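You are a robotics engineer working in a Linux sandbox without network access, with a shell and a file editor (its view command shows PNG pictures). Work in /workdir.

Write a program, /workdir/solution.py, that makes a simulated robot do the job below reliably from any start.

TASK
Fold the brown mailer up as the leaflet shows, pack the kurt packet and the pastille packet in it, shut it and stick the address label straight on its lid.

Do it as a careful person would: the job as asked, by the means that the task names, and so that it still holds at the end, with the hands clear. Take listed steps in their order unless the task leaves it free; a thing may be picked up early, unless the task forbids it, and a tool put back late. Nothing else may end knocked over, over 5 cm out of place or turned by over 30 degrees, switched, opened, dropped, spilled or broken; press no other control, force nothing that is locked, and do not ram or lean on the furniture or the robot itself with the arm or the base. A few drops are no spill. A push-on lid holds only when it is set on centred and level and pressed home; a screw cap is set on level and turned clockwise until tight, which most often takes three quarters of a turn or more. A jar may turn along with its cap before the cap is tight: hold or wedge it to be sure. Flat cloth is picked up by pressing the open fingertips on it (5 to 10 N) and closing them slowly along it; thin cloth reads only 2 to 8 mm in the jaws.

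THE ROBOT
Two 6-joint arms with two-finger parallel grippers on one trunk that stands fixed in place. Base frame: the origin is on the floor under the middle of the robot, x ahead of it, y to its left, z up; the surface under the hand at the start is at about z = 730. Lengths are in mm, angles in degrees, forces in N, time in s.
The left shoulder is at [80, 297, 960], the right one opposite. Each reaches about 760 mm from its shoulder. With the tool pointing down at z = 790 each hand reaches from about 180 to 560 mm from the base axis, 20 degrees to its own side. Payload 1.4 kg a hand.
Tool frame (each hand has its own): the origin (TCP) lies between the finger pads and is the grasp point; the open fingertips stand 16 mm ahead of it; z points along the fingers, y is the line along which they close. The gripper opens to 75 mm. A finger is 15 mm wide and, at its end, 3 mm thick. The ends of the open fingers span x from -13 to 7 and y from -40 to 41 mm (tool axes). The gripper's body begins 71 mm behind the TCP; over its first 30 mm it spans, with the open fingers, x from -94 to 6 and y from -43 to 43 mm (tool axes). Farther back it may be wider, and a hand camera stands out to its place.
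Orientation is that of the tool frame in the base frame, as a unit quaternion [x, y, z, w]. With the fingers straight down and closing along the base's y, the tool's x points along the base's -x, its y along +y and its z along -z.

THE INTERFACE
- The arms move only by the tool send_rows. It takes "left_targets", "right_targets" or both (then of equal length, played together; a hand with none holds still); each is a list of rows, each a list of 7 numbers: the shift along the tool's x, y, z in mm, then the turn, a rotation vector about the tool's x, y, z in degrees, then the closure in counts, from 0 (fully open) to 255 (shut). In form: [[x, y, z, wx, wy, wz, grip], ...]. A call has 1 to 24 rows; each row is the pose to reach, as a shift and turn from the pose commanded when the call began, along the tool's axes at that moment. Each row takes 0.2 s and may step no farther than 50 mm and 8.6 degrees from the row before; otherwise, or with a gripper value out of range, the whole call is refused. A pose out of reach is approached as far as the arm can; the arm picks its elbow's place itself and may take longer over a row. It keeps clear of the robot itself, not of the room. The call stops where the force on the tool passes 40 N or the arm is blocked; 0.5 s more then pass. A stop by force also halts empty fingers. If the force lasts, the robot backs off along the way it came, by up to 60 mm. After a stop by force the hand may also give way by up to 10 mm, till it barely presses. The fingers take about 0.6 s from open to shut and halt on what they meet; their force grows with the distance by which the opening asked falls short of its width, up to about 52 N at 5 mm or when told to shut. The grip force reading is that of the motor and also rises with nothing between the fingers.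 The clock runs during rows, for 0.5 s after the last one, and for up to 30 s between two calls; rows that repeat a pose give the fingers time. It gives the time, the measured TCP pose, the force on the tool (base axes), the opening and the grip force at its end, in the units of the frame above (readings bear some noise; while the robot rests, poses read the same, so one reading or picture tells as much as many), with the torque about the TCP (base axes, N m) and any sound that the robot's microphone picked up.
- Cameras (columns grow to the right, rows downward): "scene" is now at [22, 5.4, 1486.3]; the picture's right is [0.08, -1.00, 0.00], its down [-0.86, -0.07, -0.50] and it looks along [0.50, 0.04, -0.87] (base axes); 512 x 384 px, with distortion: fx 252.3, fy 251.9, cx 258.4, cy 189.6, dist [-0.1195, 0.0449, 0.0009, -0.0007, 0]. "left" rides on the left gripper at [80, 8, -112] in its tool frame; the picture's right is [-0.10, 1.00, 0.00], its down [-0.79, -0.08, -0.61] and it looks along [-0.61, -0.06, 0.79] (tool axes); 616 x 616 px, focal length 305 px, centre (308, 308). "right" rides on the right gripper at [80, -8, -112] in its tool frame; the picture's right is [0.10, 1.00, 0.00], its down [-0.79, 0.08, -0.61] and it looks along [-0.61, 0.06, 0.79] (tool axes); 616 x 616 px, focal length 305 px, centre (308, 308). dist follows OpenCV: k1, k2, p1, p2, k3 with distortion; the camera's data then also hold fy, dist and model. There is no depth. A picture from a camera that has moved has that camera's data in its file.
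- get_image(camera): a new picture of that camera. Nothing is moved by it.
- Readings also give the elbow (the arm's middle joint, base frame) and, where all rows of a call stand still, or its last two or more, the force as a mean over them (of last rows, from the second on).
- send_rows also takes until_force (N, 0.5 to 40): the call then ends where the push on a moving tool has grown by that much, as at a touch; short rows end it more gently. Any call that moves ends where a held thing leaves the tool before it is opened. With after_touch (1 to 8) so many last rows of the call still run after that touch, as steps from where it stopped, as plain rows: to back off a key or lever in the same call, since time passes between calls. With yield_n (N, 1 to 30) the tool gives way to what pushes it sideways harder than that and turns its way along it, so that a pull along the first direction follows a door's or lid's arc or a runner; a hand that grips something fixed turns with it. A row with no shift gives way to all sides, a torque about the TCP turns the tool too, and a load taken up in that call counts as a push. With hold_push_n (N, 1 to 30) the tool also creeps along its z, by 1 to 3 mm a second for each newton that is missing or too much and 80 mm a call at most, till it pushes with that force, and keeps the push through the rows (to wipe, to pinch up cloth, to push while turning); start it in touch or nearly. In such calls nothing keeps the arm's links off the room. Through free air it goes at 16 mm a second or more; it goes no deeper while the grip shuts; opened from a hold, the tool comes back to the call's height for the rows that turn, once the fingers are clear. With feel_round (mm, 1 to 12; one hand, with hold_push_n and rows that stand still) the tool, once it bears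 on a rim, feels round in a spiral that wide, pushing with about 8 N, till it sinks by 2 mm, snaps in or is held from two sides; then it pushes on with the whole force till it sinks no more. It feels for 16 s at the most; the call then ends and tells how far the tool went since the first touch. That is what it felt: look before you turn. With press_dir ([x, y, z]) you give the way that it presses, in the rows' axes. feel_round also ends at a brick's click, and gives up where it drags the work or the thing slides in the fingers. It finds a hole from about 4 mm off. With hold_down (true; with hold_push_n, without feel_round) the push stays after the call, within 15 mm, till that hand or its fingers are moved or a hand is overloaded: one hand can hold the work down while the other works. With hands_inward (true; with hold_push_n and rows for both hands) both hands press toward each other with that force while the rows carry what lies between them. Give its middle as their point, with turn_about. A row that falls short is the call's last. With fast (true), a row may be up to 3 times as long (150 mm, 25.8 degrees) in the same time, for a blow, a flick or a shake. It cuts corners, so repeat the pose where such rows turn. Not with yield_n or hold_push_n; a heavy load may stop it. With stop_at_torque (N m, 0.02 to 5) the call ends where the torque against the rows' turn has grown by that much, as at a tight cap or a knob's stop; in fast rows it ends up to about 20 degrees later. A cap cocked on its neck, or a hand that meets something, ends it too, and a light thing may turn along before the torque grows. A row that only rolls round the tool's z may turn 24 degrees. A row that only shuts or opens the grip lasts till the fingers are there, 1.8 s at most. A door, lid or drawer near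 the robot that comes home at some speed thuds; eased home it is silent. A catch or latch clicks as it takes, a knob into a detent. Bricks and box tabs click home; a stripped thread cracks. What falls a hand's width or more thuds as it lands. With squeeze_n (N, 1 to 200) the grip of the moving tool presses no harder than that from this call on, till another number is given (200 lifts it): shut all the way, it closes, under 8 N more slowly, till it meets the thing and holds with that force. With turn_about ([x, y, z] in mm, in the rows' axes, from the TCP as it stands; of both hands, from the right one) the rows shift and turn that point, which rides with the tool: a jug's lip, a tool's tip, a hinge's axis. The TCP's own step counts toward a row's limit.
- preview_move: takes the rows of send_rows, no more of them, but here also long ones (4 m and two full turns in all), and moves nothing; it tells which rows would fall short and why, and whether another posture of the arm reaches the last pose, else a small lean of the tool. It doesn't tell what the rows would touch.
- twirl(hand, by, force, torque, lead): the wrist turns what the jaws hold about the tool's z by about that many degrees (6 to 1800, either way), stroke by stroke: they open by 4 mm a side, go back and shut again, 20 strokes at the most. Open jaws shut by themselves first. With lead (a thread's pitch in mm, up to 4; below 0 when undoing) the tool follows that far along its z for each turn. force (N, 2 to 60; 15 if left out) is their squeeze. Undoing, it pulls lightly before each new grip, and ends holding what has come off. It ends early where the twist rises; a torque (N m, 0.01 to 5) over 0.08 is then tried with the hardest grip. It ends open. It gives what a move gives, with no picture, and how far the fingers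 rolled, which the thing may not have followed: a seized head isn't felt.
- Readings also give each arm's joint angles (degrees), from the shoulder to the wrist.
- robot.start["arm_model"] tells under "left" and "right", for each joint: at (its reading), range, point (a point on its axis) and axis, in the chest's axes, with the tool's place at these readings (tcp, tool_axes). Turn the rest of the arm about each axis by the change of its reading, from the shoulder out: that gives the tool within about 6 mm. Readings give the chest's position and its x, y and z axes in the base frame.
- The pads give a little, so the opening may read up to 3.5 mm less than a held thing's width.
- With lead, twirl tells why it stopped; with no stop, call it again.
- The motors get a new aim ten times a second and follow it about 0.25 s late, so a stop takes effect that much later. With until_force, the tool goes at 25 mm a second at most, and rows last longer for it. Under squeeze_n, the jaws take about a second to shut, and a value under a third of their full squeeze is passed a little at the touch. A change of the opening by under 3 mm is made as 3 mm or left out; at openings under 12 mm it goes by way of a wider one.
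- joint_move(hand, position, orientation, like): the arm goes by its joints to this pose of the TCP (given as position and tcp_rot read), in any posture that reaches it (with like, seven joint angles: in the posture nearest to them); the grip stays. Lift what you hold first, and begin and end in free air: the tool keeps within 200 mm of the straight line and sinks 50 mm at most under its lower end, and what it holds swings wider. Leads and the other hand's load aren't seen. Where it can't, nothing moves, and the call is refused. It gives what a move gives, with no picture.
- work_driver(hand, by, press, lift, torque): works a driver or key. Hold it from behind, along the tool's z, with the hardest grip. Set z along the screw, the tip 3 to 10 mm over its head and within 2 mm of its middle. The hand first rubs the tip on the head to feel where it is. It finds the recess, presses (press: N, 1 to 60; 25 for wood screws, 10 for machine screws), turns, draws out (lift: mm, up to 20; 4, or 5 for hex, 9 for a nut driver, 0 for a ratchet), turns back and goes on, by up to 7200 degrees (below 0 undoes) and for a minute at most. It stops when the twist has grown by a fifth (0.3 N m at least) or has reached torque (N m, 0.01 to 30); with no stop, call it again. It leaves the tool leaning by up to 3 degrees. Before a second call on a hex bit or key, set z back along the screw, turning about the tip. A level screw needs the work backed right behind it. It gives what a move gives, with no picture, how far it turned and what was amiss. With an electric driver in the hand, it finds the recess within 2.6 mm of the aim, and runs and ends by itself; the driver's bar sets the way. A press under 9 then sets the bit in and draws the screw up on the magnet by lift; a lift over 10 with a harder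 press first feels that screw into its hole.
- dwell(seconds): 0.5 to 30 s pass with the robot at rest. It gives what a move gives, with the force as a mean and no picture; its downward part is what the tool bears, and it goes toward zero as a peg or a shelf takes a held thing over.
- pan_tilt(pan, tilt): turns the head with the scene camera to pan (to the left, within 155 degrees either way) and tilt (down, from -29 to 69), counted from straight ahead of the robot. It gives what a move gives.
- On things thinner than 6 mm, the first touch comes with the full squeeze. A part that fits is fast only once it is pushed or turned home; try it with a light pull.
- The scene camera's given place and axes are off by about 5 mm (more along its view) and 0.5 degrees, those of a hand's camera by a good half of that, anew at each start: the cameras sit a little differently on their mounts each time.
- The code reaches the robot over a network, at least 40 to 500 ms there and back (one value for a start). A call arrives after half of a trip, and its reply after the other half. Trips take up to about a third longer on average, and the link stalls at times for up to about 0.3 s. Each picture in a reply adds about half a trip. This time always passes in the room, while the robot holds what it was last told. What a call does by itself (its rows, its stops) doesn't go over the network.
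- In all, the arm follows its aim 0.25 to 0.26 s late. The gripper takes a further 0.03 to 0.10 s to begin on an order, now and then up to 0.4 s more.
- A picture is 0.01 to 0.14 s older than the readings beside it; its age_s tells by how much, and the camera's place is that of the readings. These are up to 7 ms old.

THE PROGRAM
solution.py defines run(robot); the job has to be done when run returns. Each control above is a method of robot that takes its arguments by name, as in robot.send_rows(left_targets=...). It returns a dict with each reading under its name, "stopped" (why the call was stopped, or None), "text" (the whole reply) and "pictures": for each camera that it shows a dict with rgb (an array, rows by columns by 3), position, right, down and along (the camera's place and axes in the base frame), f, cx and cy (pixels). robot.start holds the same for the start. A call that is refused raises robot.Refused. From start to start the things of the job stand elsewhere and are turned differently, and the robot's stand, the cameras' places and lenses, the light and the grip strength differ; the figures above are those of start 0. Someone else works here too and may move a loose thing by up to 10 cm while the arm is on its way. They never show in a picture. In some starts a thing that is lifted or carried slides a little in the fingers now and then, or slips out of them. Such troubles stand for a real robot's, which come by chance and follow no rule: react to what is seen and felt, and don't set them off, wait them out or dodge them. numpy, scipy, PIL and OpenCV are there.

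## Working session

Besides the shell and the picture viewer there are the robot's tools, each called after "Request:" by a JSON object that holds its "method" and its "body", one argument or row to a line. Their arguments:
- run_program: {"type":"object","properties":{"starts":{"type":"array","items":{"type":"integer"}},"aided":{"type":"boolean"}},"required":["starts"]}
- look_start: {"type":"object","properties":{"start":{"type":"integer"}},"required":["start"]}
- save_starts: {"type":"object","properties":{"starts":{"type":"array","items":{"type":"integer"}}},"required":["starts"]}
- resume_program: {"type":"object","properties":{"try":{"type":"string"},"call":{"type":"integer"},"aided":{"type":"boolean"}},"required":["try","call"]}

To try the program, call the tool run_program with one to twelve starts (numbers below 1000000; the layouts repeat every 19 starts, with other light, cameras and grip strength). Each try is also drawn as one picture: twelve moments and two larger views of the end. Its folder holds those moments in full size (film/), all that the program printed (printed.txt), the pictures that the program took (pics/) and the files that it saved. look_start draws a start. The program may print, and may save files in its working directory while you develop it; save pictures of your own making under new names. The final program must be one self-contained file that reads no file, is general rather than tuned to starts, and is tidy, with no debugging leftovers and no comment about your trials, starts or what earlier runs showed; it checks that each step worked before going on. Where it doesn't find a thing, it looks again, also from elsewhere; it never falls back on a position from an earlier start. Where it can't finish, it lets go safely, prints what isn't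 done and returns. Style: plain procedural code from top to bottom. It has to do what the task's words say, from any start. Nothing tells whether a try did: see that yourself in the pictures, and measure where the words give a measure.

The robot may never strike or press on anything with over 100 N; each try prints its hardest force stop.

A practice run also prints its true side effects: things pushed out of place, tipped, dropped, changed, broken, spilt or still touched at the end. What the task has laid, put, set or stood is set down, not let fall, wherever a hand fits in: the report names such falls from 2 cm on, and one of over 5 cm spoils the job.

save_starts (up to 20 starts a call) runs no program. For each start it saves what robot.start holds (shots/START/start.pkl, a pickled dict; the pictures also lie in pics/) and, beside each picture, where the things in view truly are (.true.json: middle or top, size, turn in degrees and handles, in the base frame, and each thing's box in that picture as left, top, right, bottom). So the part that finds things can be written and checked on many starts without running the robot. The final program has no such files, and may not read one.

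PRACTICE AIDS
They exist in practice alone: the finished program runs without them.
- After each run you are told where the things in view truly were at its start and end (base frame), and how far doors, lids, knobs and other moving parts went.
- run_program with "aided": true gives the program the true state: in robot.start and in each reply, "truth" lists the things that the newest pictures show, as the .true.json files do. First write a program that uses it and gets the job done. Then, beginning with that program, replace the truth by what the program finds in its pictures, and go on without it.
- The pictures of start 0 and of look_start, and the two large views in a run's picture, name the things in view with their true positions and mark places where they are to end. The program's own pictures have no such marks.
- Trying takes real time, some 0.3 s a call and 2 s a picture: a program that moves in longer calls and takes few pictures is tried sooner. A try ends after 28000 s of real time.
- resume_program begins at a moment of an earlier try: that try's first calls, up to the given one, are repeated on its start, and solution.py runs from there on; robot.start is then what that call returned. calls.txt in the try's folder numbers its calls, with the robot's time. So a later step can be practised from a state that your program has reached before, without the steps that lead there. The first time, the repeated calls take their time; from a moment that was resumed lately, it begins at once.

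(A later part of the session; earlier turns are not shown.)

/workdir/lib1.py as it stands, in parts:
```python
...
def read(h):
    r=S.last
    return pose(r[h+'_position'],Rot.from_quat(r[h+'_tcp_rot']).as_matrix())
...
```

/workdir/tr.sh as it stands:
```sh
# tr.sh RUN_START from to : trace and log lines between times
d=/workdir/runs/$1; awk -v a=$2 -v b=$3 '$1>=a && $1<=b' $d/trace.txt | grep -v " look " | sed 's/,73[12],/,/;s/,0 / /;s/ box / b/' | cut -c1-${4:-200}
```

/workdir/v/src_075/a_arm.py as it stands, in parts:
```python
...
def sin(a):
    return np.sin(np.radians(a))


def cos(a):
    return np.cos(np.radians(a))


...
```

```bash
cd /workdir && cat src/a_arm.py | sed -n '1,400p'
```

```text
"""Folds the brown mailer, packs the two packets, shuts it and sticks the label on its lid."""
import re
from types import SimpleNamespace

import cv2
import numpy as np
from scipy.ndimage import map_coordinates
from scipy.optimize import least_squares
from scipy.spatial import cKDTree
from scipy.spatial.transform import Rotation as Rot

S = SimpleNamespace()  # what the program knows of the robot and the room
TABLE = 730.0
UP = np.array([0.0, 0.0, 1.0])


class GiveUp(Exception):
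    """A step could not be done."""


class Stopped(GiveUp):
    """The robot ended a move by itself."""


# ---------------------------------------------------------------- geometry

def vec(*v):
    return np.array(v, float)


def unit(v):
    return np.asarray(v, float) / np.linalg.norm(v)


def sin(a):
    return np.sin(np.radians(a))


def cos(a):
    return np.cos(np.radians(a))


def wrap(a, period=360.0):
    return (a + period / 2) % period - period / 2


def rx(a):
    c, s = cos(a), sin(a)
    return np.array([[1, 0, 0], [0, c, -s], [0, s, c]])


def ry(a):
    c, s = cos(a), sin(a)
    return np.array([[c, 0, s], [0, 1, 0], [-s, 0, c]])


def rz(a):
    c, s = cos(a), sin(a)
    return np.array([[c, -s, 0], [s, c, 0], [0, 0, 1]])


def turn(rotvec):
    return Rot.from_rotvec(np.array(rotvec, float), degrees=True).as_matrix()


def turn_of(R):
    return Rot.from_matrix(R).as_rotvec(degrees=True)


def pose(p, R):
    T = np.eye(4)
    T[:3, :3], T[:3, 3] = R, p
    return T


def inverse(T):
    return pose(-T[:3, :3].T @ T[:3, 3], T[:3, :3].T)


def apply(T, P):
    return np.asarray(P, float) @ T[:3, :3].T + T[:3, 3]


def nudge(x, pivot=(0, 0, 0)):
    """A small turn x[:3] about the pivot, then a shift x[3:]."""
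    R = turn(x[:3])
    return pose(pivot - R @ pivot + x[3:6], R)


def tool(z, y):
    """The tool's axes with the fingers along z, closing as nearly along y as can be."""
    z = unit(z)
    y = unit(y - z * (z @ y))
    return np.column_stack([np.cross(y, z), y, z])


def robust_fit(residuals, x, scales, plain):
    """Gauss-Newton steps that discount misses beyond each scale in turn, but for the last few, plain, ones."""
    for scale in scales:
        r = residuals(x)
        J = np.column_stack([(residuals(x + d) - r) / 0.01 for d in 0.01 * np.eye(len(x))])
        step = np.zeros(len(x))
        for _ in range(6):
            weight = 1 / (1 + ((r + J @ step) / scale) ** 2)
            weight[len(r) - plain:] = 1
            step = -np.linalg.solve((J.T * weight) @ J + 1e-9 * np.eye(len(x)), (J.T * weight) @ r)
        x = x + step
    return x


DOWN = tool([0, 0, -1], [0, 1, 0])


# ---------------------------------------------------------------- the arms

SIDE = {'left': 1.0, 'right': -1.0}
OTHER = {'left': 'right', 'right': 'left'}
Q_LOW, Q_HIGH = vec(-148, -88, 22, -88, 2, -118), vec(173, 118, 175, 88, 178, 118)
UPPER_ARM, FOREARM, ELBOW_SET, WRIST = 264.0, 245.0, 60.0, 74.0
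HAND, HAND_MASS = vec(44.2, 0, 166.4), vec(26, 0, 76)
PLAY = vec(0.35, 1.28, 1.02, 0.95, 0.95, 0.85)  # degrees by which friction holds a joint back
SAG = vec(0, 0.17, 0.22, 0, 0.15, 0)
STIFFNESS = vec(80, 80, 80, 10, 10, 10)  # N m per radian
FLEX = 0.08  # the gears give by this much more, unseen by the readings
DROOP = 0.00056  # degrees for each kg mm
TIP, PALM = vec(4.5, 0, 16), vec(5, 0, -71)


def shoulder(h):
    return vec(60, 300 * SIDE[h], 960)


def reach_to(h, p):
    return np.linalg.norm((p - shoulder(h))[:2])


def chain(h, q):
    """The tool's pose as the robot reckons it, and a point on and the direction of each axis."""
    s = SIDE[h]
    R1 = rz(-s * q[0])
    R2 = R1 @ ry(q[1])
    R3 = R2 @ ry(q[2])
    R4 = R3 @ ry(q[3])
    R5 = R4 @ rx(-s * (q[4] - 90))
    R6 = R5 @ rz(-s * q[5])
    P = np.cumsum([shoulder(h), R1[:, 0] * 20, R2[:, 2] * UPPER_ARM, R3 @ [-ELBOW_SET, 0, FOREARM],
                   R4[:, 2] * WRIST, np.zeros(3)], axis=0)
    axes = np.array([-s * UP, R1[:, 1], R1[:, 1], R1[:, 1], -s * R4[:, 0], -s * R5[:, 2]])
    return pose(P[5] + R6 @ HAND, R6), P, axes


def plain_joints(h, T):
    """The joint angles that give this pose by the robot's own reckoning."""
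    s, R = SIDE[h], T[:3, :3]
    w = T[:3, 3] - R @ HAND - shoulder(h)
    heading = np.degrees(np.arctan2(w[1], w[0]))
    M = rz(-heading) @ R
    side = -np.degrees(np.arcsin(np.clip(M[1, 2], -1, 1)))
    pitch = np.degrees(np.arctan2(M[0, 2], M[2, 2])) % 360
    N = (ry(pitch) @ rx(side)).T @ M
    roll = np.degrees(np.arctan2(N[1, 0], N[0, 0]))
    r, z = np.hypot(w[0], w[1]) - 20 - WRIST * sin(pitch), w[2] - WRIST * cos(pitch)
    fore = np.hypot(FOREARM, ELBOW_SET)
    bend = np.arccos(np.clip((r * r + z * z - UPPER_ARM ** 2 - fore ** 2) / (2 * UPPER_ARM * fore), -1, 1))
    q2 = np.degrees(np.arctan2(r, z) - np.arctan2(fore * np.sin(bend), UPPER_ARM + fore * np.cos(bend)))
    q3 = np.degrees(bend + np.arctan2(ELBOW_SET, FOREARM))
    return vec(-s * heading, q2, q3, pitch - q2 - q3, 90 - s * side, -s * roll)


def droop(q):
    """Degrees by which the arm's own weight bends its gears."""
    elbow = UPPER_ARM * sin(q[1])
    wrist = FOREARM * sin(q[1] + q[2]) - ELBOW_SET * cos(q[1] + q[2])
    beyond = 2.1 * wrist + 145 * sin(q[1] + q[2] + q[3])
    pitch = q[1] + q[2] + q[3]
    hand = rx(90 - q[4]) @ rz(-q[5]) @ HAND_MASS
    levers = np.cross([(0, 1, 0), (-1, 0, 0), rx(90 - q[4]) @ -UP], [hand + WRIST * UP, hand, hand]) @ vec(sin(pitch), 0, -cos(pitch))
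    return DROOP * np.r_[0, 3.3 * elbow + beyond, beyond, 10 * levers]


def tool_pose(h, q, err=None):
    """Where the tool truly is at these readings; err holds the joints' and the mount's errors."""
    err = S.err[h] if err is None else err
    return nudge(err[6:12], shoulder(h)) @ chain(h, q + droop(q) + err[:6])[0]


def joints_for(h, p, R, point=TIP):
    """The readings at which that point of the tool truly is at p, with the axes R."""
    err = S.err[h]
    q = plain_joints(h, inverse(nudge(err[6:12], shoulder(h))) @ pose(p - R @ point, R)) - err[:6]
    return q - droop(q - droop(q))


def joint_margin(q):
    return min((q - Q_LOW).min(), (Q_HIGH - q).min())


def margin_of(h, w):
    return joint_margin(joints_for(h, w.p, w.R, TIP if w.point is None else w.point))


def joints(h):
    return np.delete(np.array(S.last[h + '_joint angles'], float), 2)


def give(h, arm):
    """Degrees by which each motor has to lead so that the tool bears the wanted force."""
    T, P, axes = chain(h, arm.aim + S.err[h][:6])
    return np.degrees(np.cross(axes, apply(T, arm.point) - P) @ arm.force / 1000 / STIFFNESS)


def true_joints(h):
    return joints(h) - FLEX * give(h, S.arm[h])


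def where(h, point=None):
    return apply(tool_pose(h, true_joints(h)), S.arm[h].point if point is None else point)


def width(h):
    return S.last[h + '_gripper_width']


def counts(opening):
    return int(np.clip(round(255 * (1 - opening / 75)), 0, 255))


def balls(h, q, opening, err=None):
    """Balls (x, y, z, radius) that stand for the fingers (the first six), the hand and the forearm."""
    err = S.err[h] if err is None else err
    T, P, _ = chain(h, q + droop(q) + err[:6])
    y = opening / 2
    hand = [(x, s * (y + dy), z, r) for x, dy, z, r in ((4, 1, 13, 3), (-5, 3, -8, 11), (-16, 4, -35, 18)) for s in (1, -1)]
    hand += [(x, 25 * s, -82, 21) for x in (-15, -73) for s in (1, -1)]
    hand += [(-44, 0, -115, 35), (-44, 0, -165, 35), (20, 0, -118, 14), (50, 0, -118, 14), (80, 0, -116, 24)]
    hand = np.array(hand, float)
    arm = [P[4], P[3]] + [P[2] + (P[3] - P[2]) * t for t in (0, 0.25, 0.5, 0.75)]
    middles = apply(nudge(err[6:12], shoulder(h)), np.vstack([apply(T, hand[:, :3]), arm]))
    return np.column_stack([middles, np.r_[hand[:, 3], [38] * len(arm)]])


def gap_to_block(B, low, high):
    return (np.linalg.norm(np.maximum(np.maximum(low - B[:, :3], B[:, :3] - high), 0), axis=1) - B[:, 3]).min()


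def gap_to_stand(h, B):
    column = gap_to_block(B[:-5], shoulder(h) - (0, 0, 100), shoulder(h) + (0, 0, 40)) - 55
    return min(column, gap_to_block(B, vec(-300, -400, 805), vec(168, 400, 897)))


def gap_to_things(B):
    """From these balls to the feeder and to the foot of the leaflet."""
    return (np.hypot(on_map(S.clear, B), np.maximum(0, B[:, 2] - TABLE - 75)) - B[:, 3]).min()


def gap_between(A, B):
    return (np.linalg.norm(A[:, None, :3] - B[None, :, :3], axis=2) - A[:, None, 3] - B[None, :, 3]).min()


def room(h, p, R, opening=0.0, point=TIP, others=None):
    """Millimetres to spare in this pose: to the joints' ends, the robot's stand, the table, other balls."""
    q = joints_for(h, p, R, point)
    B = balls(h, q, opening)
    spare = [4 * (joint_margin(q) - 3), gap_to_stand(h, B) - 20, 2 * ((B[6:, 2] - B[6:, 3]).min() - TABLE - 8), gap_to_things(B) - 7]
    return min(spare if others is None else spare + [gap_between(B, others) - 15])


def lean(heading, angle, roll=0.0):
    """A tool whose top leans by angle toward heading; at roll 0 the camera is on that side too."""
    return rz(heading + 180) @ ry(-angle) @ rz(roll) @ DOWN


def take_readings_as_aim(h):
    arm = S.arm[h]
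    arm.aim, arm.lead, arm.trim, arm.force = joints(h), np.zeros(6), np.zeros(6), np.zeros(3)
    arm.sent = chain(h, arm.aim)[0]


def way(p, R, force=(0, 0, 0), opening=None, point=None, step=30.0, swing=6.0, hold=0):
    """A place for a point of the tool, the force to bear there, and mm and degrees a row."""
    return SimpleNamespace(p=np.array(p, float), R=R, force=np.array(force, float), opening=opening,
                           point=point, step=step, swing=swing, hold=hold)


def plan_rows(h, ways):
    """Aims that lead the soft joints by their friction and by the give under the force."""
    arm, rows = SimpleNamespace(**vars(S.arm[h])), []
    for w in ways:
        arm.point = arm.point if w.point is None else np.array(w.point, float)
        arm.opening = arm.opening if w.opening is None else w.opening
        T = tool_pose(h, arm.aim)
        p0, R0, force0 = apply(T, arm.point), T[:3, :3], arm.force
        swing = turn_of(R0.T @ w.R)
        n = max(1, int(np.ceil(max(np.linalg.norm(w.p - p0) / w.step, np.linalg.norm(swing) / w.swing) - 1e-3)))
        for t in np.minimum(np.arange(1, n + w.hold + 1) / n, 1):
            q = joints_for(h, p0 + (w.p - p0) * t, R0 @ turn(swing * t), arm.point)
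            if joint_margin(q) < 0:
                say('beyond reach', h, w.p, q)
            arm.lead = np.clip(arm.lead + 6 * (q - arm.aim), -PLAY, PLAY)
            arm.aim, arm.force = q, force0 + (w.force - force0) * t
            arm.sent = chain(h, np.clip(q + arm.lead + arm.trim - SAG + (1 + FLEX) * give(h, arm), Q_LOW, Q_HIGH))[0]
            rows.append(SimpleNamespace(**vars(arm)))
    return rows


def go(ways, **options):
    """Moves the hands named in ways together; False if the robot stopped on the way."""
    plans = {h: plan_rows(h, w if isinstance(w, list) else [w]) for h, w in ways.items()}
    return play([{h: plan[min(i, len(plan) - 1)] for h, plan in plans.items()} for i in range(max(map(len, plans.values())))], **options)


def play(aims, snaps=0, **options):
    """Sends aims in rows that are short enough; so many times it goes on where card has snapped away from the fingers."""
    hands, longest = list(aims[0]), 3 if options.get('fast') else 1
    rows = [{h: S.arm[h] for h in hands}]
    for after in aims:
        before = rows[-1]
        steps = {h: inverse(before[h].sent) @ after[h].sent for h in hands}
        parts = max(max(np.linalg.norm(D[:3, 3]) / 49, np.linalg.norm(turn_of(D[:3, :3])) / 8.4) for D in steps.values())
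        parts = max(1, int(np.ceil(parts / longest)))
        for t in np.arange(1, parts + 1) / parts:
            rows.append({h: SimpleNamespace(**vars(after[h])) for h in hands})
            for h, D in steps.items():
                rows[-1][h].sent = before[h].sent @ pose(D[:3, 3] * t, turn(turn_of(D[:3, :3]) * t))
    for i in range(1, len(rows), 24):
        part, targets = rows[i:i + 24], {}
        for h in hands:
            steps = [inverse(S.arm[h].sent) @ row[h].sent for row in part]
            targets[h + '_targets'] = [D[:3, 3].tolist() + turn_of(D[:3, :3]).tolist() + [counts(row[h].opening)]
                                       for D, row in zip(steps, part)]
        heard(S.robot.send_rows(**targets, **options))
        stop = re.search(r'stopped in row (\d+)', S.last['text'])
        done = min(int(stop[1]), len(part)) if stop else len(part)
        S.arm.update({h: SimpleNamespace(**vars(arm)) for h, arm in part[done - 1].items()})
        if S.last['stopped'] or 'out of reach' in S.last['text']:
            for h in SIDE:
                take_readings_as_aim(h)
                S.unsure.add(h)
            return snaps > 0 and 'left the tool' in S.last['text'] and play(rows[i + done - 1:], snaps - 1, **options)
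    return True


def stay(h, **changes):
    """A way that keeps the hand's present aim."""
    arm = S.arm[h]
    T = tool_pose(h, arm.aim)
    return way(apply(T, arm.point), T[:3, :3], **{'force': arm.force, **changes})


def drawn_in(h, p, R, point=TIP):
    """That place, moved toward the shoulder till the elbow is well bent: a stretched arm swings and misreads forces."""
    nearer = p + np.arange(0, 200, 5)[:, None] * unit((shoulder(h) - p) * (1, 1, 0))
    return next((near for near in nearer if joints_for(h, near, R, point)[2] > 36), p)


def route(h, p, R, opening=None, point=TIP, over=0.0):
    """Long rows through free air: up to the height over, across with each joint turning the short way, down to p."""
    T = tool_pose(h, S.arm[h].aim)
    start, end = (drawn_in(h, np.r_[v[:2], over], axes, point) if over > v[2] else v for v, axes in ((apply(T, point), T[:3, :3]), (p, R)))
    q0, q1 = joints_for(h, start, T[:3, :3], point), joints_for(h, end, R, point)
    swing = np.linalg.norm(turn_of(T[:3, :3].T @ R))
    n = 1 + int(np.ceil(max(np.linalg.norm(end - start) / 70, abs(q1 - q0).max() / 15, swing / 14)))
    ways = [way(start, T[:3, :3], point=point, step=45)] if over > apply(T, point)[2] + 1 else []
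    for t in np.interp(np.arange(1, n + 1), [0, 1, n - 1, n], [0, 0.5, n - 1.5, n - 1]) / (n - 1) if n > 2 else (0.5, 1):
        place, axes = start + (end - start) * t, tool_pose(h, q0 + (q1 - q0) * t)[:3, :3]
        place = drawn_in(h, place, axes, point) if t < 1 else place
        place[0] += max(0, 25 - gap_to_stand(h, balls(h, joints_for(h, place, axes, point), 75))) * (t < 1)
        ways.append(way(place, axes, opening=opening, point=point, step=120, swing=22))
    return ways + [way(p, R, step=35)]


def fly(routes):
    """Takes hands along routes; one of two waits for the other where they would come too close."""
    if len(routes) == 2:
        bodies = {h: [balls(h, arm.aim, arm.opening) for arm in [S.arm[h]] + plan_rows(h, routes[h])] for h in SIDE}

        def gap(choice):
            late, wait = choice
            A, B = bodies[late][:1] * wait + bodies[late], bodies[OTHER[late]]
            return min(30, *(gap_between(A[min(i, len(A) - 1)], B[min(i, len(B) - 1)]) for i in range(1, max(len(A), len(B))))) - wait / 2

        late, wait = max(((h, wait) for wait in (0, 2, 4, 7, 11) for h in SIDE), key=gap)
        routes = {**routes, late: [stay(late)] * wait + routes[late]}
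    if not go(routes, fast=True):
        raise Stopped('an arm met something on its way')


def settle(*hands, within=1.2):
    """Corrects each joint by its reading till hands that touch nothing are at their aims."""
    for _ in range(3):
        off = [h for h in hands if np.linalg.norm(where(h) - stay(h).p) > within]
        for h in off:
            arm = S.arm[h]
            miss = arm.aim - joints(h)
            miss[abs(miss) < 0.14] = 0
            short = miss * arm.lead > 0.95 * abs(miss) * PLAY
            arm.trim = arm.trim + np.clip(miss, -1, 1) * short
            arm.lead = np.where(miss == 0, arm.lead, np.sign(miss) * PLAY)
        if off:
            go({h: stay(h, hold=1) for h in off})
```

```bash
cd /workdir && for r in 074 075; do for d in runs/${r}_start*; do [ -d $d ] || continue; echo "$(basename $d | sed 's/_start/ /') $(grep -E "^ +pressed[0-9]+ [lr]" $d/log.txt | sed -E 's/^ +pressed[0-9]+ //; s/ t[0-9.]+ o[0-9.]+ t([0-9.]+) i[0-9.]+ F([0-9.]+) B([0-9.]+).*tip \[ *([-0-9]+) +([-0-9]+) +([-0-9]+)\].*boxtilt ([0-9]+).*/ \1 F\2 B\3 (\4,\5,\6) T\7/' | sed -E 's/\.[0-9]//g' | head -6| tr '\n' ';')"; done; done | cut -c1-220
```

```text
074 251 l 88 F88 B88 (-95,-52,69) T2;r 91 F87 B89 (97,-54,69) T0;
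074 253 l 72 F88 B88 (-89,-77,73) T8;l 74 F88 B88 (-88,-83,69) T12;l 74 F88 B88 (-89,-83,68) T12;l 91 F88 B88 (-88,-84,66) T13;r 90 F88 B89 (102,-73,66) T3;
074 254 l 79 F88 B88 (-92,-61,71) T1;r 91 F89 B89 (98,-52,66) T0;
074 255 l 76 F91 B88 (-91,-61,70) T5;l 79 F90 B88 (-90,-62,69) T5;l 81 F90 B88 (-89,-63,69) T6;r 83 F90 B89 (100,-60,72) T2;
074 256 l 92 F88 B88 (-94,-61,68) T1;r 90 F87 B89 (96,-64,72) T2;
074 258 l 80 F88 B88 (-91,-58,71) T2;r 83 F88 B89 (101,-64,67) T0;
074 259 l 75 F88 B88 (-97,-68,69) T3;l 77 F88 B88 (-95,-68,66) T4;l 78 F88 B88 (-98,-71,64) T4;l 79 F88 B88 (-99,-70,63) T4;r 90 F87 B89 (93,-49,73) T0;
074 262 
074 264 
074 267 l 54 F88 B88 (-96,-59,72) T1;l 58 F88 B88 (-99,-56,71) T2;l 60 F88 B88 (-98,-53,71) T3;l 61 F88 B88 (-97,-53,72) T3;
074 271 l 81 F88 B88 (-94,-72,65) T3;r 92 F88 B89 (94,-63,74) T0;
074 276 l 84 F88 B88 (-98,-62,67) T2;
075 279 l 91 F88 B86 (-94,-51,68) T0;r 91 F87 B89 (96,-45,69) T0;
075 280 l 90 F88 B88 (-94,-58,68) T0;r 90 F87 B89 (94,-53,68) T0;
075 281 l 91 F88 B88 (-88,-55,70) T0;r 91 F87 B89 (98,-50,70) T0;
075 282 l 90 F88 B88 (-91,-61,67) T0;r 90 F87 B89 (100,-59,69) T1;
075 283 l 60 F90 B88 (-99,-52,69) T0;l 60 F88 B82 (-96,-53,70) T1;l 60 F88 B82 (-96,-51,68) T0;l 60 F88 B82 (-95,-48,68) T0;
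075 284 l 90 F88 B88 (-95,-62,69) T0;r 89 F88 B89 (93,-55,68) T0;
075 285 l 91 F88 B88 (-95,-58,70) T0;r 90 F89 B89 (93,-60,66) T0;
075 286 l 91 F88 B88 (-98,-49,69) T0;r 90 F88 B89 (96,-46,72) T0;
075 287 l 92 F88 B88 (-97,-56,66) T0;r 90 F87 B89 (96,-61,67) T4;
075 288 l 92 F88 B88 (-94,-56,68) T0;r 90 F87 B89 (95,-52,69) T0;
075 290 l 80 F88 B88 (-96,-63,65) T0;r 92 F87 B89 (91,-53,74) T0;
075 295 l 69 F87 B88 (-97,-69,68) T0;l 68 F87 B88 (-94,-74,64) T5;l 70 F85 B88 (-94,-74,63) T4;l 68 F84 B88 (-93,-74,61) T3;l 76 F85 B88 (-97,-66,69) T0;l 74 F88 B88 (-92,-69,65) T2;
```

```bash
cd /workdir && sh tr.sh 075_start295 459 640 170 | grep -v "drop_tabs" | head -60; sed -n '1,75p' src/f_drag.py
```

```text
463.4 take_front L -64,-82,85 o-1,-7,-2 f0,1,3 w70 R 96,61,118 o-2,0,4 f-1,1,4 w35 b442,65,-93 
465.6 take_front L -62,-62,47 o1,11,5 f-1,-5,3 w2 b451,64,734,-94,2 F90 feR86
470.2 hold_ends R 96,54,66 o-1,0,1 f1,-1,4 w2 L -61,-62,44 o0,10,3 f0,-2,3 w2 b450,65,-94,1 B40 F91 beR92 feL87 feR87
473.3 hold_ends R 93,8,41 o0,3,5 f0,0,15 w2 b450,65,-94 F92 beR90 feL88 feR88 oR34
474.3 hold_ends R 93,8,41 o0,3,5 f0,1,14 w2 L -62,-61,42 o0,10,1 f0,-1,3 w2 b450,65,-94 
476.5 hold_ends L -98,-63,97 o-1,5,1 f1,1,-4 w29 b450,65,-94 beR91 feR89
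479.8 roll_over L -244,0,55 o1,-6,-3 f-2,1,2 w29 b450,65,-94 B85
487.8 roll_over L -98,-9,4 o0,-34,-19 f3,-6,15 w8 R 88,9,41 o0,1,3 f-1,-1,12 w2 b450,60,-96 F88 beL90 beR95 feL90 feR85 iL109 oL90 oR35 tL71
516.8 lock_left_side R 91,-33,159 o-7,2,3 f1,2,-3 w30 b459,65,-100 B49 F68 feR66 iL62 oL49 tL42
519.2 lock_left_side L -196,-69,145 o-3,-1,-5 f3,-10,-1 w24 R 206,-22,150 o1,1 f4,-9,-1 w30 b459,65,-100,0 beR84
524.9 take_front L -63,-86,78 o-1,-9,-8 f-1,1,2 w69 R 94,46,113 o-4,-3,1 f0,1,4 w36 b459,65,-100 
527.1 take_front L -63,-61,41 o0,5,-1 f0,-9,4 w2 b459,63,733,-101,1 B45 F92 beL85 feL88 feR71 iL63 oL44 oR0
531.9 hold_ends R 93,45,61 o-3,-2,-2 f3,-3,3 w2 L -63,-63,38 o0,3,-4 f0,-8,5 w3 b460,64,-100 B46 beR93 tR1
534.9 hold_ends R 92,10,36 o-1,0 f1,1,15 w2 b460,64,-100,0 beR92
539.4 hold_ends R 93,12,36 o4,1 f1,3,15 w3 b460,64,-100,0 beL86 beR90
543.8 hold_ends R 99,12,36 o-1,2 f1,3,13 w3 b460,64,-100,0 beR84 iR1
544.8 hold_ends R 100,13,36 o-1,2 f4,3,14 w2 L -63,-62,38 o0,4,-3 f0,-5,4 w2 b460,64,-100,0 
547.1 hold_ends L -97,-60,91 o1,4,-5 f2,0,-3 w30 b460,64,-100 beR85 feR72 iL60 oL40 oR1 tL40
550.3 roll_over L -188,4,80 o1,-9,-12 f0,0,3 w46 b460,64,-100 B84 beR86 feR73
556.6 roll_over L -98,-8,3 o2,-38,-20 f0,-8,21 w8 R 97,13,36 o2,0,-2 f2,0,10 w2 b460,58,-102 F85 beL90 beR88 feL90 feR69 iL109 oL90 oR14 tL71
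587.3 lock_left_side R 101,-33,155 o-7,1,3 f1,1,-4 w30 b477,59,-108 feR67 lid0
589.7 lock_left_side L -196,-81,143 o-4,-2,-7 f6,-9,-2 w24 R 205,-19,149 o1,2,-1 f3,-7,-2 w30 b477,59,-108 oR14
595.3 seat_tabs L -95,-4,106 o1,-5,-7 f1,0,2 w0 b477,59,-108 
598.1 seat_tabs L -95,-6,60 o1,-5,-8 f1,0,29 w0 b478,59,-109 F86 iL92 tL89
600.1 seat_tabs L -96,5,137 o0,7 f1,0,-2 w0 b478,59,-109,0 iL86 tL94
602.5 seat_tabs L -203,-36,144 o-4,-3,-6 f6,-11,-2 w0 b478,59,-109 
609.2 take_side L -92,-33,98 o3,-1,-3 f0,10,-1 w40 b478,59,-109 B87 F87
611.8 take_side L -95,-10,41 o2,0,1 f0,-9,2 w8 b479,56,-109 iL87 tL93
614.8 slide_by_side L -97,-7,41 o1,3,1 f2,7,6 w8 b436,180,-90 
618.8 roll_over R 249,8,50 o4,-9,-8 f1,1,3 w30 b437,181,-90 
627.4 roll_over R 111,11,30 o9,-21,7 f-7,-2,10 w17 L -95,-9,40 o-5,1 f-1,5,6 w9 b439,189,735,-88,2 feR83 iL86 iR-3 oR-8 tL94 tR156
630.0 recover L -98,-27,131 o0,1,1 f1,0,-4 w19 R 139,7,129 o-3,1,-1 f-7,4,-1 w25 b433,205,-91 feR85 iL87 iR2 oR18 tL93 tR84
634.1 take_side L -90,-36,97 o2,-3,-3 f-1,0,3 w39 b433,205,-91 
637.4 take_side L -94,-7,41 o2,2,1 f0,-4,2 w8 b433,202,-91 B90 F88 iL88
639.2 slide_by_side L -94,-6,41 o1,3,1 f-1,-3,11 w8 b435,183,-90 


# ---------------------------------------------------------------- making room and bringing the blank into place

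def look(*guesses, holding=False, **spread):
    """Brings the mailer's state up to date. Each guess holds angles that may have come about; spread widens its place."""
    free = [name for guess in guesses for name in guess]
    free += [name for name, low in (('front', 4), ('back', 4), ('lid', 20)) if low < S.box[name] < 80]
    spread = {'x': 6, 'y': 6, 'yaw': 3, **{name: 2 if name == 'front' else 6 for name in free if name not in PLACE}, **spread}
    guesses = [{**S.box, **guess} for guess in guesses or [{}]]
    move({h: stay(h, hold=1) for h in SIDE})
    views = [take_view(name) for name in ('scene', 'left', 'right')]
    S.box, share = fit_mailer(views, guesses, spread);seen(views, spread, share)
    if holding and share < 0.3:
        S.box = guesses[0]
    elif share < 0.55 and not holding:
        recover()
        views = [overview()]
        S.box, share = fit_mailer(views, guesses, spread);seen(views, spread, share)
        for found in filter(None, (find_mailer(views[0], guess) for guess in guesses)):
            box, better = fit_mailer(views, [found], spread);say('  search',place_of(box),better)
            if better > share + 0.15:
                S.box, share = box, better
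        if share < 0.35:
            raise GiveUp('the mailer is not where or as it should be')


def slanted(out, outward, backward=15.0):
    """A tool that closes along the level direction out and leans that way, and toward the robot, as does its camera."""
    ahead = np.cross(out, UP) * np.sign(out[1])
    return turn(np.cross(UP, out) * outward) @ turn(np.cross(ahead, UP) * backward) @ tool(-UP, np.cross(UP, ahead))


def touching(p, R):
    """Where the middle of the shut fingertips is when their lowest corner rests at the height of p."""
    return p - UP * min(R[2] @ (x, y, 17) for x in (-9, 7) for y in (-3, 3)) + UP * (R[2] @ TIP)


def own_side(h):
    return vec(0, SIDE[h], 0)


def pressing_tool(h, p):
    """A tool for pressing on p that leans to its own side, where it grips best, and as far back as the reach needs."""
    ahead = p[0] - shoulder(h)[0]
    return slanted(own_side(h), np.interp(SIDE[h] * p[1], (200, 330), (40, 20)), np.interp(ahead, (220, 330, 420, 540), (0, 15, 15, 35)))


def drag(tracks, load, over=TABLE + 110):
    """Presses shut fingertips on the first point of each track and draws what is under them along it."""
    fly({h: route(h, P[0] + 22 * UP, pressing_tool(h, P[0]), opening=0, over=over) for h, P in tracks.items()})
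    ways = {}
    for h, P in tracks.items():
        first, last = pressing_tool(h, P[0]), pressing_tool(h, P[-1])
        ways[h] = pin(P[0], first, load)
        P = np.array([touching(p, pressing_tool(h, p)) for p in P])
        ways[h] += [way(p, pressing_tool(h, p), load * (0.4 * (p - before) / max(4, np.linalg.norm(p - before)) - UP), step=50, swing=9)
                    for before, p in zip(P, P[1:])]
        ways[h] += [way(P[-1], last, ways[h][-1].force, hold=1), way(P[-1], last, -load / 3 * UP), way(P[-1], last), way(P[-1] + 15 * UP, last), way(P[-1] + 95 * UP, last, step=45, hold=2)]
    move(ways)


def move(ways, **options):
    if not go(ways, **options):
        raise Stopped('an arm met something')


def holds(h, thickness):
    return thickness * 0.75 - 1.6 < width(h) < thickness + 6


def check_grip(h, thickness):
    if not holds(h, thickness):
        raise Stopped('the %s hand missed its grip' % h)
```

```bash
cd /workdir && sh tr.sh 075_start295 487 528 190 | cut -c1-190 | grep -E "oR|tR|feR" ; echo; for s in 283 279 280 281 282 284 285 286 287 288 290; do echo $s $(grep -E "hold_ends R|roll_over L.* R " runs/075_start$s/trace.txt | head -4 | sed -E 's/ L [-0-9,]+ o[-0-9,]+ f[-0-9,]+ w[0-9]+//; s/box [0-9,-]+//; s/hold_ends//; s/^[0-9.]+//; s/(fe|be|i|o|t)[LR]-?[0-9]+//g' | tr '\n' ';' | cut -c1-230); done; echo; sh tr.sh 075_start283 376 515 190 | grep -v drop_tabs | head -40
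```

```text
487.8 roll_over L -98,-9,4 o0,-34,-19 f3,-6,15 w8 R 88,9,41 o0,1,3 f-1,-1,12 w2 b450,60,-96 F88 beL90 beR95 feL90 feR85 iL109 oL90 oR35 tL71
492.8 drop_tabs L -93,-70,70 o4,-5,3 f-1,-9,7 w9 b462,55,734,-99,2 F88 beR93 feR84
498.6 drop_tabs L -94,-69,69 o5,-3,2 f0,-10,8 w9 b464,54,735,-99,3 beR94 feR85 iL110 tL70
499.9 drop_tabs L -94,-70,69 o5,-3,2 f0,-8,6 w9 b464,54,735,-99,2 feR84
503.1 drop_tabs L -92,-75,63 o6,-7,-4 f2,-2,27 w9 b465,55,736,-99,4 F85 beR92 feR83 iL109 tL71
504.7 drop_tabs L -92,-68,68 o6,-1,1 f-1,-8,5 w10 b463,54,733,-100,1 beR94 feR84
505.9 drop_tabs L -93,-69,68 o5,-1,1 f-1,-7,4 w9 b464,54,733,-100,1 beR92 feR82 iL110 tL70
509.1 drop_tabs L -92,-74,61 o6,-7,-6 f2,0,30 w9 b465,55,735,-99,3 F84 beR91 feR81 iL112 tL68
512.1 drop_tabs L -92,-68,68 o5,0,1 f-1,-7,5 w9 b464,54,-100 beR91 feR80
514.3 drop_tabs L -84,-56,142 o4,6 f-1,-1,-3 w24 b461,65,-99,1 beL86 beR88 feL86 feR74 iL65 oL52 tL43
516.8 lock_left_side R 91,-33,159 o-7,2,3 f1,2,-3 w30 b459,65,-100 B49 F68 feR66 iL62 oL49 tL42
527.1 take_front L -63,-61,41 o0,5,-1 f0,-9,4 w2 b459,63,733,-101,1 B45 F92 beL85 feL88 feR71 iL63 oL44 oR0

283 R 94,48,61 o-1,0,-2 f-2,3,3 w2 F92 ; R 94,11,41 o4,4,4 f1,1,16 w2 ; R 94,11,41 o4,4,5 f1,2,15 w2 ; roll_over R 89,13,41 o2,1,3 f3,-2,13 w2 ;
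279 R 92,60,65 o2,1,1 f1,-2,4 w2 B40 F92 ; R 92,13,40 o6,3,3 f2,1,15 w2 B89 ; R 92,13,39 o6,3,3 f1,0,14 w2 ; roll_over R 90,16,40 o5,1,2 f3,-5,12 w3 B86 ;
280 R 93,56,65 o2,0,1 f0,-1,4 w2 ; R 90,10,39 o4,2,3 f2,1,15 w3 ; R 90,10,39 o4,2,2 f0,1,14 w2 ; roll_over R 88,11,40 o2,1,2 f1,-1,12 w2 ;
281 R 93,55,62 o2,2,-2 f-1,3,4 w2 B41 F92 ; R 91,11,39 o4,4,3 f0,2,15 w2 ; R 91,11,39 o4,4,3 f2,2,13 w2 ; roll_over R 90,11,41 o0,1,3 f2,-2,13 w2 ;
282 R 92,55,67 o4,1,3 f1,-2,4 w2 B40 F92 ; R 89,9,41 o6,2,5 f1,-2,18 w2 ; R 90,9,41 o6,1,4 f1,0,18 w2 ; roll_over R 90,10,42 o5,2,4 f1,-2,13 w2 ;
284 R 95,58,64 o0,0,0 f2,-3,3 w3 B40 F92 ; R 90,15,34 o1,0,-2 f1,3,13 w2 ; R 88,14,35 o1,1,-1 f0,3,13 w2 ; R 94,14,34 o-3,-1,-2 f0,3,13 w3 ;
285 R 94,58,65 o2,0,1 f1,-3,4 w2 B39 F92 ; R 90,8,39 o2,-1,3 f2,-2,18 w2 ; R 90,8,39 o2,-1,3 f1,-3,18 w2 ; roll_over R 90,9,41 o3,-1,3 f0,-3,12 w2 ;
286 R 93,58,63 o3,0,-1 f0,1,4 w2 B40 F92 ; R 93,14,39 o7,3,3 f2,0,17 w2 ; R 93,14,39 o7,3,3 f3,0,16 w2 ; roll_over R 89,15,41 o4,1,3 f2,-2,13 w3 ;
287 R 96,57,65 o1,1,1 f1,-1,5 w2 B41 F92 ; R 93,12,38 o3,3,2 f1,1,14 w3 ; R 94,12,38 o3,3,2 f1,1,13 w2 ; roll_over R 91,12,40 o3,2,2 f2,-2,11 w2 ;
288 R 97,57,65 o1,2,1 f1,-2,4 w2 F92 ; R 93,10,39 o2,2,3 f0,0,16 w2 ; R 94,11,39 o2,2,3 f1,-1,15 w2 ; roll_over R 92,10,40 o3,0,2 f2,-1,12 w1 ;
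290 R 92,56,66 o-1,-1,2 f1,-1,4 w2 B39 ; R 93,10,39 o4,2,2 f2,0,16 w3 F92 ; R 93,10,39 o4,2,3 f2,0,15 w3 ; roll_over R 87,12,39 o3,0,1 f1,-3,12 w3 F91 ;

378.8 take_front L -67,-83,83 o-3,-7,-4 f0,1,2 w70 R 96,53,112 o-1,0,-1 f0,-3,2 w35 b438,-35,-91 
381.2 take_front L -65,-63,45 o2,7,4 f-3,-8,2 w2 b443,-39,735,-91,2 F91 feL87 feR87
386.2 hold_ends R 94,48,61 o-1,0,-2 f-2,3,3 w2 L -64,-63,42 o2,5 f-2,-5,4 w2 b442,-37,-91,1 F92 beR92 feL88 feR88
390.7 hold_ends R 94,11,41 o4,4,4 f1,1,16 w2 b442,-37,-91 beR90
391.9 hold_ends R 94,11,41 o4,4,5 f1,2,15 w2 L -65,-64,40 o1,5,-1 f-1,-3,3 w2 b442,-37,-91 
394.3 hold_ends L -98,-60,98 o2,4,2 f1,0,-4 w29 b442,-37,-91 
397.8 roll_over L -247,3,53 o0,-9,-5 f0,1,3 w29 b442,-37,-91 B82 beR91 feR89
406.1 roll_over L -97,9,11 o1,-24,-12 f2,-2,15 w8 R 89,13,41 o2,1,3 f3,-2,13 w2 b439,-40,-92,1 beL90 beR96 feL90 feR90 iL118 oL90 tL62 tR0
439.6 lock_left_side R 70,-24,166 o-5,7,11 f1,0,-3 w30 b436,-49,-90 B48 F68 beR84 feL86 feR86 iL70 oL51 tL33
441.8 lock_left_side L -218,-21,151 o-4,4,1 f-2,-9,-2 w24 R 189,-32,150 o4,1 f-1,-8,-2 w30 b436,-49,-90,0 oR31
448.9 take_front L -71,-82,82 o-4,-7,-4 f1,0,3 w70 R 93,45,110 o-3,-2,-3 f1,-2,2 w36 b436,-49,-90 
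451.4 take_front L -67,-64,46 o4,5,5 f-4,-8,2 w2 b440,-56,735,-92,2 F91 feL88 iL71 oL44
456.2 hold_ends R 90,43,60 o-2,-1,-2 f1,-3,2 w2 L -67,-64,43 o2,4,1 f-1,-3,3 w3 b440,-52,733,-91,1 F92 beR94 feR88
460.7 hold_ends R 92,12,40 o4,4,4 f2,0,15 w2 b440,-52,-92 beL85 beR92
461.9 hold_ends R 92,11,40 o5,3,4 f1,1,16 w2 L -66,-66,41 o1,3 f-4,-6,4 w2 b440,-52,-92,0 
464.4 hold_ends L -101,-63,98 o2,2,1 f2,0,-4 w29 b440,-52,-92 iL67 oL42 tL30
467.8 roll_over L -194,-1,82 o-1,-10,-9 f1,1,2 w45 b440,-52,-92 B79
475.2 roll_over L -86,21,43 o28,3,20 f-1,-8,15 w32 R 81,16,43 o9,7,5 f1,4,12 w3 b444,-67,-96 B75 beL89 beR103 feL89 feR89 iL110 oL90 oR32 tL21
478.2 recover L -109,26,135 o4,4,5 f-1,-1,-4 w40 R 116,-3,139 o-3,5,9 f0,-1,-4 w20 b413,-42,-91 beL83 beR84 feL86 feR71 iL70 oL52 tL29
485.5 take_front L -70,-77,84 o-6,-6,-2 f1,0,2 w69 R 95,59,112 o-2,6,-1 f-1,1,2 w36 b413,-42,-91 F68
488.0 take_front L -65,-65,50 o6,9,9 f-3,-5,3 w2 b426,-50,736,-92,4 F89 feR81 iL71 oL46 oR24 tL30
492.8 hold_ends R 89,41,61 o0,-1,-1 f-1,0,4 w2 L -66,-66,45 o4,7,4 f-1,-4,4 w3 b425,-49,733,-92,1 B44 beR96 feR82 oR22
497.2 hold_ends R 90,10,40 o4,4,3 f1,2,15 w2 b423,-48,-92 B78 F92 beR94 feL88 feR81 oR0
498.4 hold_ends R 90,11,40 o4,5,4 f2,3,14 w2 L -65,-64,42 o4,7,1 f-2,-3,3 w2 b423,-48,-92 
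500.9 hold_ends L -103,-64,97 o1,2,1 f1,-1,-5 w29 b423,-48,-92 iL65 oL41 tL29
504.4 roll_over L -197,-2,85 o-1,-11,-8 f0,1,2 w44 b423,-48,-92 
511.2 roll_over L -119,11,35 o0,16,12 f-2,0,7 w0 R 80,2,26 o13,-7,-12 f0,0,7 w3 b433,-67,-103 F70 beL90 beR103 feL95 feR54 oL90 oR12 tL31 wL-2
514.2 recover L -170,-11,136 o4,5,6 f0,-1,-4 w20 R 55,-21,139 o-5,6,9 f1,-1,-4 w20 b416,-99,-96 B47 F68 beL86 beR84 feL86 feR66 iL62 oL52 oR14 tL30
```

```bash
cd /workdir && sed -n '1,60p' src/b_model.py; ls runs/075_start295 runs/075_start295/film 2>/dev/null | tr '\n' ' '
```

```text
# ---------------------------------------------------------------- the mailer's shape
# Its own axes: x to its right, y from the front wall to the lid, origin under the base's middle.

def arc(x, y, radius, start, end, n):
    return [(x + radius * cos(a), y + radius * sin(a)) for a in np.linspace(start, end, n)]


def blank_panels():
    """For each panel: its parent, a point of its crease, the way it points and its outline when flat."""
    panels = {
        'base': (None, (0, 0), (0, 0), [(-98, -64), (98, -64), (98, 64), (-98, 64)]),
        'front': ('base', (0, -64), (0, -1),
                  [(-95, -64), (-95, -126.3)] + arc(0, -126.3, 11, 180, 0, 5) + [(95, -126.3), (95, -64)]),
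        'back': ('base', (0, 64), (0, 1), [(-95, 64), (95, 64), (95, 127), (-95, 127)]),
        'lid': ('back', (0, 127), (0, 1), [(-87, 127), (87, 127), (87, 251.6), (-87, 251.6)]),
        'tuck': ('lid', (0, 251.6), (0, 1),
                 [(-83.3, 251.6), (83.3, 251.6)] + arc(61.3, 286, 22, 0, 90, 4) + arc(-61.3, 286, 22, 90, 180, 4))}
    ear = [(95, 66.5), (152, 67.5), (155.3, 70.5), (155.3, 109), (132, 122.5), (95, 125)]
    wing = [(87, 129), (97, 131), (105, 134.5), (113, 140), (122, 149), (131, 163), (141.3, 181), (141.3, 225.5), (87, 245)]
    inner = [(168.2, -61), (229.3, -58.5), (229.3, -44), (231.5, -43), (231.5, -24.5), (229.3, -23.5)]
    inner += [(x, -y) for x, y in reversed(inner)]
    for side, s in ACROSS.items():
        for name, parent, crease, outline in (
                ('front ear', 'front', 95, [(x, -y) for x, y in ear]), ('back ear', 'back', 95, ear),
                ('wing', 'lid', 87, wing),
                ('outer', 'base', 98.2, [(98.2, -65.3), (161.2, -65.3), (161.2, 65.3), (98.2, 65.3)]),
                ('top', side + ' outer', 161.2, [(161.2, -61.5), (168.2, -61.5), (168.2, 61.5), (161.2, 61.5)]),
                ('inner', side + ' top', 168.2, inner)):
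            panels[side + ' ' + name] = (parent, (s * crease, 0), (s, 0), [(s * x, y) for x, y in outline])
    return {name: SimpleNamespace(parent=parent, crease=vec(*crease, CARD / 2), out=vec(*out, 0), outline=np.array(outline, float))
            for name, (parent, crease, out, outline) in panels.items()}


ACROSS = {'left': -1.0, 'right': 1.0}
CARD = 3.0
PANELS = blank_panels()
PLACE = ('x', 'y', 'yaw')
PACKING_PLACE, SHUTTING_PLACE = vec(463, 40, -90), vec(443, 55, -88)


def frames(box):
    """For each panel, the pose that takes its flat points to where they are in the room."""
    poses = {'base': pose([box['x'], box['y'], TABLE], rz(box['yaw']))}
    for name, panel in PANELS.items():
        if panel.parent:
            R = ry(-panel.out[0] * box[name]) if panel.out[0] else rx(panel.out[1] * box[name])
            poses[name] = poses[panel.parent] @ pose(panel.crease - R @ panel.crease, R)
    return poses


def on_panel(name, p, **angles):
    return apply(frames({**S.box, **angles})[name], p)


def at(x, y, z):
    return on_panel('base', (x, y, z))


def along(x, y, z):
runs/075_start295: calls.txt film film.png log.txt look01.jpg look01.pkl look02.jpg look02.pkl look03.jpg look03.pkl look04.jpg look04.pkl look05.jpg look05.pkl look06.jpg look06.pkl look07.jpg look07.pkl look08.jpg look08.pkl look09.jpg look09.pkl look10.jpg look10.pkl look11.jpg look11.pkl look12.jpg look12.pkl look13.jpg look13.pkl look14.jpg look14.pkl look15.jpg look15.pkl look16.jpg look16.pkl look17.jpg look17.pkl look18.jpg look18.pkl look19.jpg look19.pkl look20.jpg look20.pkl look21.jpg look21.pkl look22.jpg look22.pkl look23.jpg look23.pkl look24.jpg look24.pkl look25.jpg look25.pkl look26.jpg look26.pkl look27.jpg look27.pkl look28.jpg look28.pkl look29.jpg look29.pkl look30.jpg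 look30.pkl pics printed.txt solution.py trace.txt  runs/075_start295/film: 00_0s.png 01_58s.png 02_118s.png 03_167s.png 04_272s.png 05_354s.png 06_439s.png 07_520s.png 08_631s.png 09_676s.png 10_731s.png 11_744s.png 
```

```bash
cd /workdir && cat > /tmp/he.py <<'E'
import re,glob,numpy as np
for d in sorted(glob.glob('runs/07[45]_start*')):
    try: L=open(d+'/trace.txt').read().split('\n')
    except: continue
    idx=[i for i,l in enumerate(L) if ' hold_ends R' in l and ' L ' in l and 'take_front' in L[i-1]]
    log=open(d+'/log.txt').read()
    for i in idx:
        t=float(L[i].split()[0])
        lk=[l for l in log.split('\n') if 'LOOK' in l and int(re.search(r' t(\d+)',l)[1])<t][-1]
        b=float(re.search(r' back (\d+)',lk)[1]) if ' back ' in lk else 39
        bt=float(re.search(r' back \d+\((\d+)',lk)[1])
        ny=64+36.5*np.cos(np.radians(b))-51*np.sin(np.radians(b))
        R=re.search(r'R ([-\d,]+) o([-\d,]+)',L[i]);Lh=re.search(r'L ([-\d,]+) o([-\d,]+)',L[i]);L0=re.search(r'L ([-\d,]+) o([-\d,]+)',L[i-1])
        bx=lambda l:re.search(r'box ([-\d,]+)',l)[1]
        print(d[5:],'back',b,bt,'ny %.0f'%ny,'R',R[1],R[2],'err %.0f'%(int(R[1].split(',')[1])-ny),'| L',L0[1],L0[2],'->',Lh[1],Lh[2],'box',bx(L[i-2]),bx(L[i-1]),bx(L[i]),re.search(r'x \S+ y \S+',lk)[0])
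E
python3 /tmp/he.py
```

```text
074_start251 back 37.0 37.0 ny 62 R 93,60,63 2,2,1 err -2 | L -67,-64,45 2,5,4 -> -66,-64,41 1,4,-1 box 425,-31,732,-88,0 427,-38,735,-89,2 426,-36,732,-89,0 x 428(425) y -32(-31)
074_start253 back 38.0 37.0 ny 61 R 94,58,64 0,3,2 err -3 | L -64,-62,47 3,7,5 -> -64,-62,42 1,6,1 box 445,-26,732,-88,0 450,-30,735,-89,2 449,-28,732,-89,0 x 439(445) y -32(-26)
074_start254 back 37.0 37.0 ny 62 R 95,55,62 0,1,0 err -7 | L -66,-63,47 3,9,5 -> -63,-63,43 2,7,1 box 428,-39,731,-90,0 434,-45,735,-90,2 432,-42,732,-90,1 x 427(428) y -43(-39)
074_start255 back 42.0 41.0 ny 57 R 93,52,60 2,1,-2 err -5 | L -66,-63,47 4,7,5 -> -65,-64,43 2,6,2 box 430,-26,731,-89,0 433,-32,735,-89,2 432,-30,733,-90,1 x 431(430) y -29(-26)
074_start256 back 38.0 38.0 ny 61 R 93,59,65 2,2,3 err -2 | L -68,-62,46 2,5,4 -> -67,-62,42 1,4,0 box 434,-28,731,-89,0 437,-34,735,-89,2 436,-32,732,-89,0 x 435(434) y -27(-28)
074_start258 back 39.0 37.0 ny 60 R 94,56,62 2,0,0 err -4 | L -65,-61,45 3,5,4 -> -66,-62,43 2,5,2 box 424,-28,732,-89,0 426,-33,733,-89,1 426,-32,731,-89,0 x 427(424) y -33(-28)
074_start259 back 39.0 39.0 ny 60 R 94,56,63 0,0,2 err -4 | L -63,-62,46 3,9,5 -> -62,-62,42 1,6,0 box 429,6,731,-89,0 436,2,735,-90,2 434,4,732,-90,0 x 436(429) y 10(6)
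074_start267 back 38.0 37.0 ny 61 R 93,53,63 1,0,1 err -8 | L -63,-63,47 5,10,5 -> -62,-64,43 3,8,1 box 426,-18,732,-90,0 433,-24,735,-91,2 432,-22,732,-91,0 x 430(426) y -16(-18)
074_start267 back 46.0 46.0 ny 53 R 91,45,60 -2,-1,-1 err -8 | L -63,-63,47 6,7,6 -> -61,-65,43 4,5,1 box 427,-20,731,-92,0 432,-27,735,-93,3 432,-24,732,-93,0 x 432(427) y -17(-20)
074_start267 back 46.0 46.0 ny 53 R 88,45,59 -1,0,-2 err -8 | L -63,-64,49 7,9,7 -> -63,-65,45 6,7,3 box 410,-12,731,-89,0 420,-20,736,-90,3 419,-19,733,-90,1 x 418(410) y -9(-12)
074_start267 back 44.0 44.0 ny 55 R 105,48,66 9,-1,5 err -7 | L -62,-62,48 2,9,7 -> -61,-64,45 1,8,3 box 423,-17,731,-92,0 429,-21,735,-92,3 428,-20,733,-93,1 x 427(423) y -17(-17)
074_start267 back 45.0 45.0 ny 54 R 101,52,61 0,0,0 err -2 | L -55,-63,44 3,2,2 -> -55,-62,43 3,3,2 box 434,-85,732,-92,0 437,-81,732,-92,1 437,-81,732,-92,0 x 442(434) y -82(-85)
074_start271 back 38.0 37.0 ny 61 R 95,55,64 0,0,2 err -6 | L -65,-60,46 3,10,4 -> -63,-61,42 2,7,0 box 441,4,732,-90,0 448,-2,735,-91,2 446,2,732,-91,0 x 438(441) y 5(4)
074_start276 back 39.0 38.0 ny 60 R 94,57,62 0,2,0 err -3 | L -65,-62,45 3,8,3 -> -65,-61,41 1,6,-1 box 433,71,732,-89,0 437,66,734,-90,2 435,69,732,-89,0 x 436(433) y 75(71)
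075_start279 back 38.0 38.0 ny 61 R 92,60,65 2,1,1 err -1 | L -70,-63,47 3,8,5 -> -68,-63,41 1,4,0 box 437,-27,732,-89,0 441,-38,736,-90,3 439,-33,732,-89,0 x 440(437) y -28(-27)
075_start280 back 38.0 38.0 ny 61 R 93,56,65 2,0,1 err -5 | L -66,-62,45 3,6,3 -> -66,-63,43 3,5,2 box 440,-32,731,-89,0 444,-38,732,-89,1 445,-38,732,-89,0 x 439(440) y -31(-32)
075_start281 back 41.0 39.0 ny 58 R 93,55,62 2,2,-2 err -3 | L -67,-64,47 4,8,5 -> -65,-65,42 2,6,1 box 438,-27,732,-89,0 444,-34,735,-90,2 443,-31,732,-90,0 x 439(438) y -30(-27)
075_start282 back 41.0 38.0 ny 58 R 92,55,67 4,1,3 err -3 | L -70,-65,46 2,8,4 -> -70,-64,42 1,5,1 box 446,-33,731,-90,0 454,-43,734,-91,2 452,-40,731,-90,0 x 443(446) y -35(-33)
075_start283 back 45.0 43.0 ny 54 R 94,48,61 -1,0,-2 err -6 | L -65,-63,45 2,7,4 -> -64,-63,42 2,5,0 box 438,-35,731,-91,0 443,-39,735,-91,2 442,-37,732,-91,1 x 438(438) y -32(-35)
075_start283 back 49.0 49.0 ny 49 R 90,43,60 -2,-1,-2 err -6 | L -67,-64,46 4,5,5 -> -67,-64,43 2,4,1 box 436,-49,731,-90,0 440,-56,735,-92,2 440,-52,733,-91,1 x 437(436) y -44(-49)
075_start283 back 49.0 49.0 ny 49 R 89,41,61 0,-1,-1 err -8 | L -65,-65,50 6,9,9 -> -66,-66,45 4,7,4 box 413,-42,731,-91,0 426,-50,736,-92,4 425,-49,733,-92,1 x 418(413) y -39(-42)
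075_start284 back 38.0 38.0 ny 61 R 95,58,64 0,0,0 err -3 | L -65,-61,47 1,8,6 -> -63,-62,43 0,8,2 box 440,-51,732,-98,0 445,-53,735,-98,2 444,-51,732,-99,0 x 440(440) y -48(-51)
075_start285 back 39.0 38.0 ny 60 R 94,58,65 2,0,1 err -2 | L -65,-63,48 4,8,7 -> -63,-64,43 2,6,1 box 440,-32,731,-90,0 446,-39,735,-91,3 444,-37,731,-92,0 x 439(440) y -32(-32)
075_start286 back 40.0 38.0 ny 59 R 93,58,63 3,0,-1 err -1 | L -67,-62,47 3,6,6 -> -67,-63,42 1,5,0 box 434,-20,731,-90,0 439,-27,735,-91,3 438,-25,732,-91,0 x 440(434) y -18(-20)
075_start287 back 40.0 40.0 ny 59 R 96,57,65 1,1,1 err -2 | L -65,-60,47 3,8,6 -> -64,-61,42 1,7,0 box 441,-30,731,-89,0 445,-34,736,-89,3 443,-32,732,-90,0 x 441(441) y -29(-30)
075_start288 back 38.0 38.0 ny 61 R 97,57,65 1,2,1 err -4 | L -64,-62,48 1,8,6 -> -64,-63,44 0,7,2 box 433,-39,731,-91,0 437,-42,734,-91,2 437,-41,731,-91,0 x 437(433) y -38(-39)
075_start290 back 38.0 37.0 ny 61 R 92,56,66 -1,-1,2 err -5 | L -65,-60,45 2,10,3 -> -64,-61,42 1,9,0 box 444,8,731,-90,0 450,4,734,-91,2 450,5,732,-91,1 x 445(444) y 11(8)
075_start295 back 38.0 38.0 ny 61 R 96,54,66 -1,0,1 err -7 | L -62,-62,47 1,11,5 -> -61,-62,44 0,10,3 box 442,65,731,-93,0 451,64,734,-94,2 450,65,732,-94,1 x 444(442) y 67(65)
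075_start295 back 50.0 50.0 ny 48 R 93,45,61 -3,-2,-2 err -3 | L -63,-61,41 0,5,-1 -> -63,-63,38 0,3,-4 box 459,65,731,-100,0 459,63,733,-101,1 460,64,732,-100,0 x 459(459) y 66(65)
```

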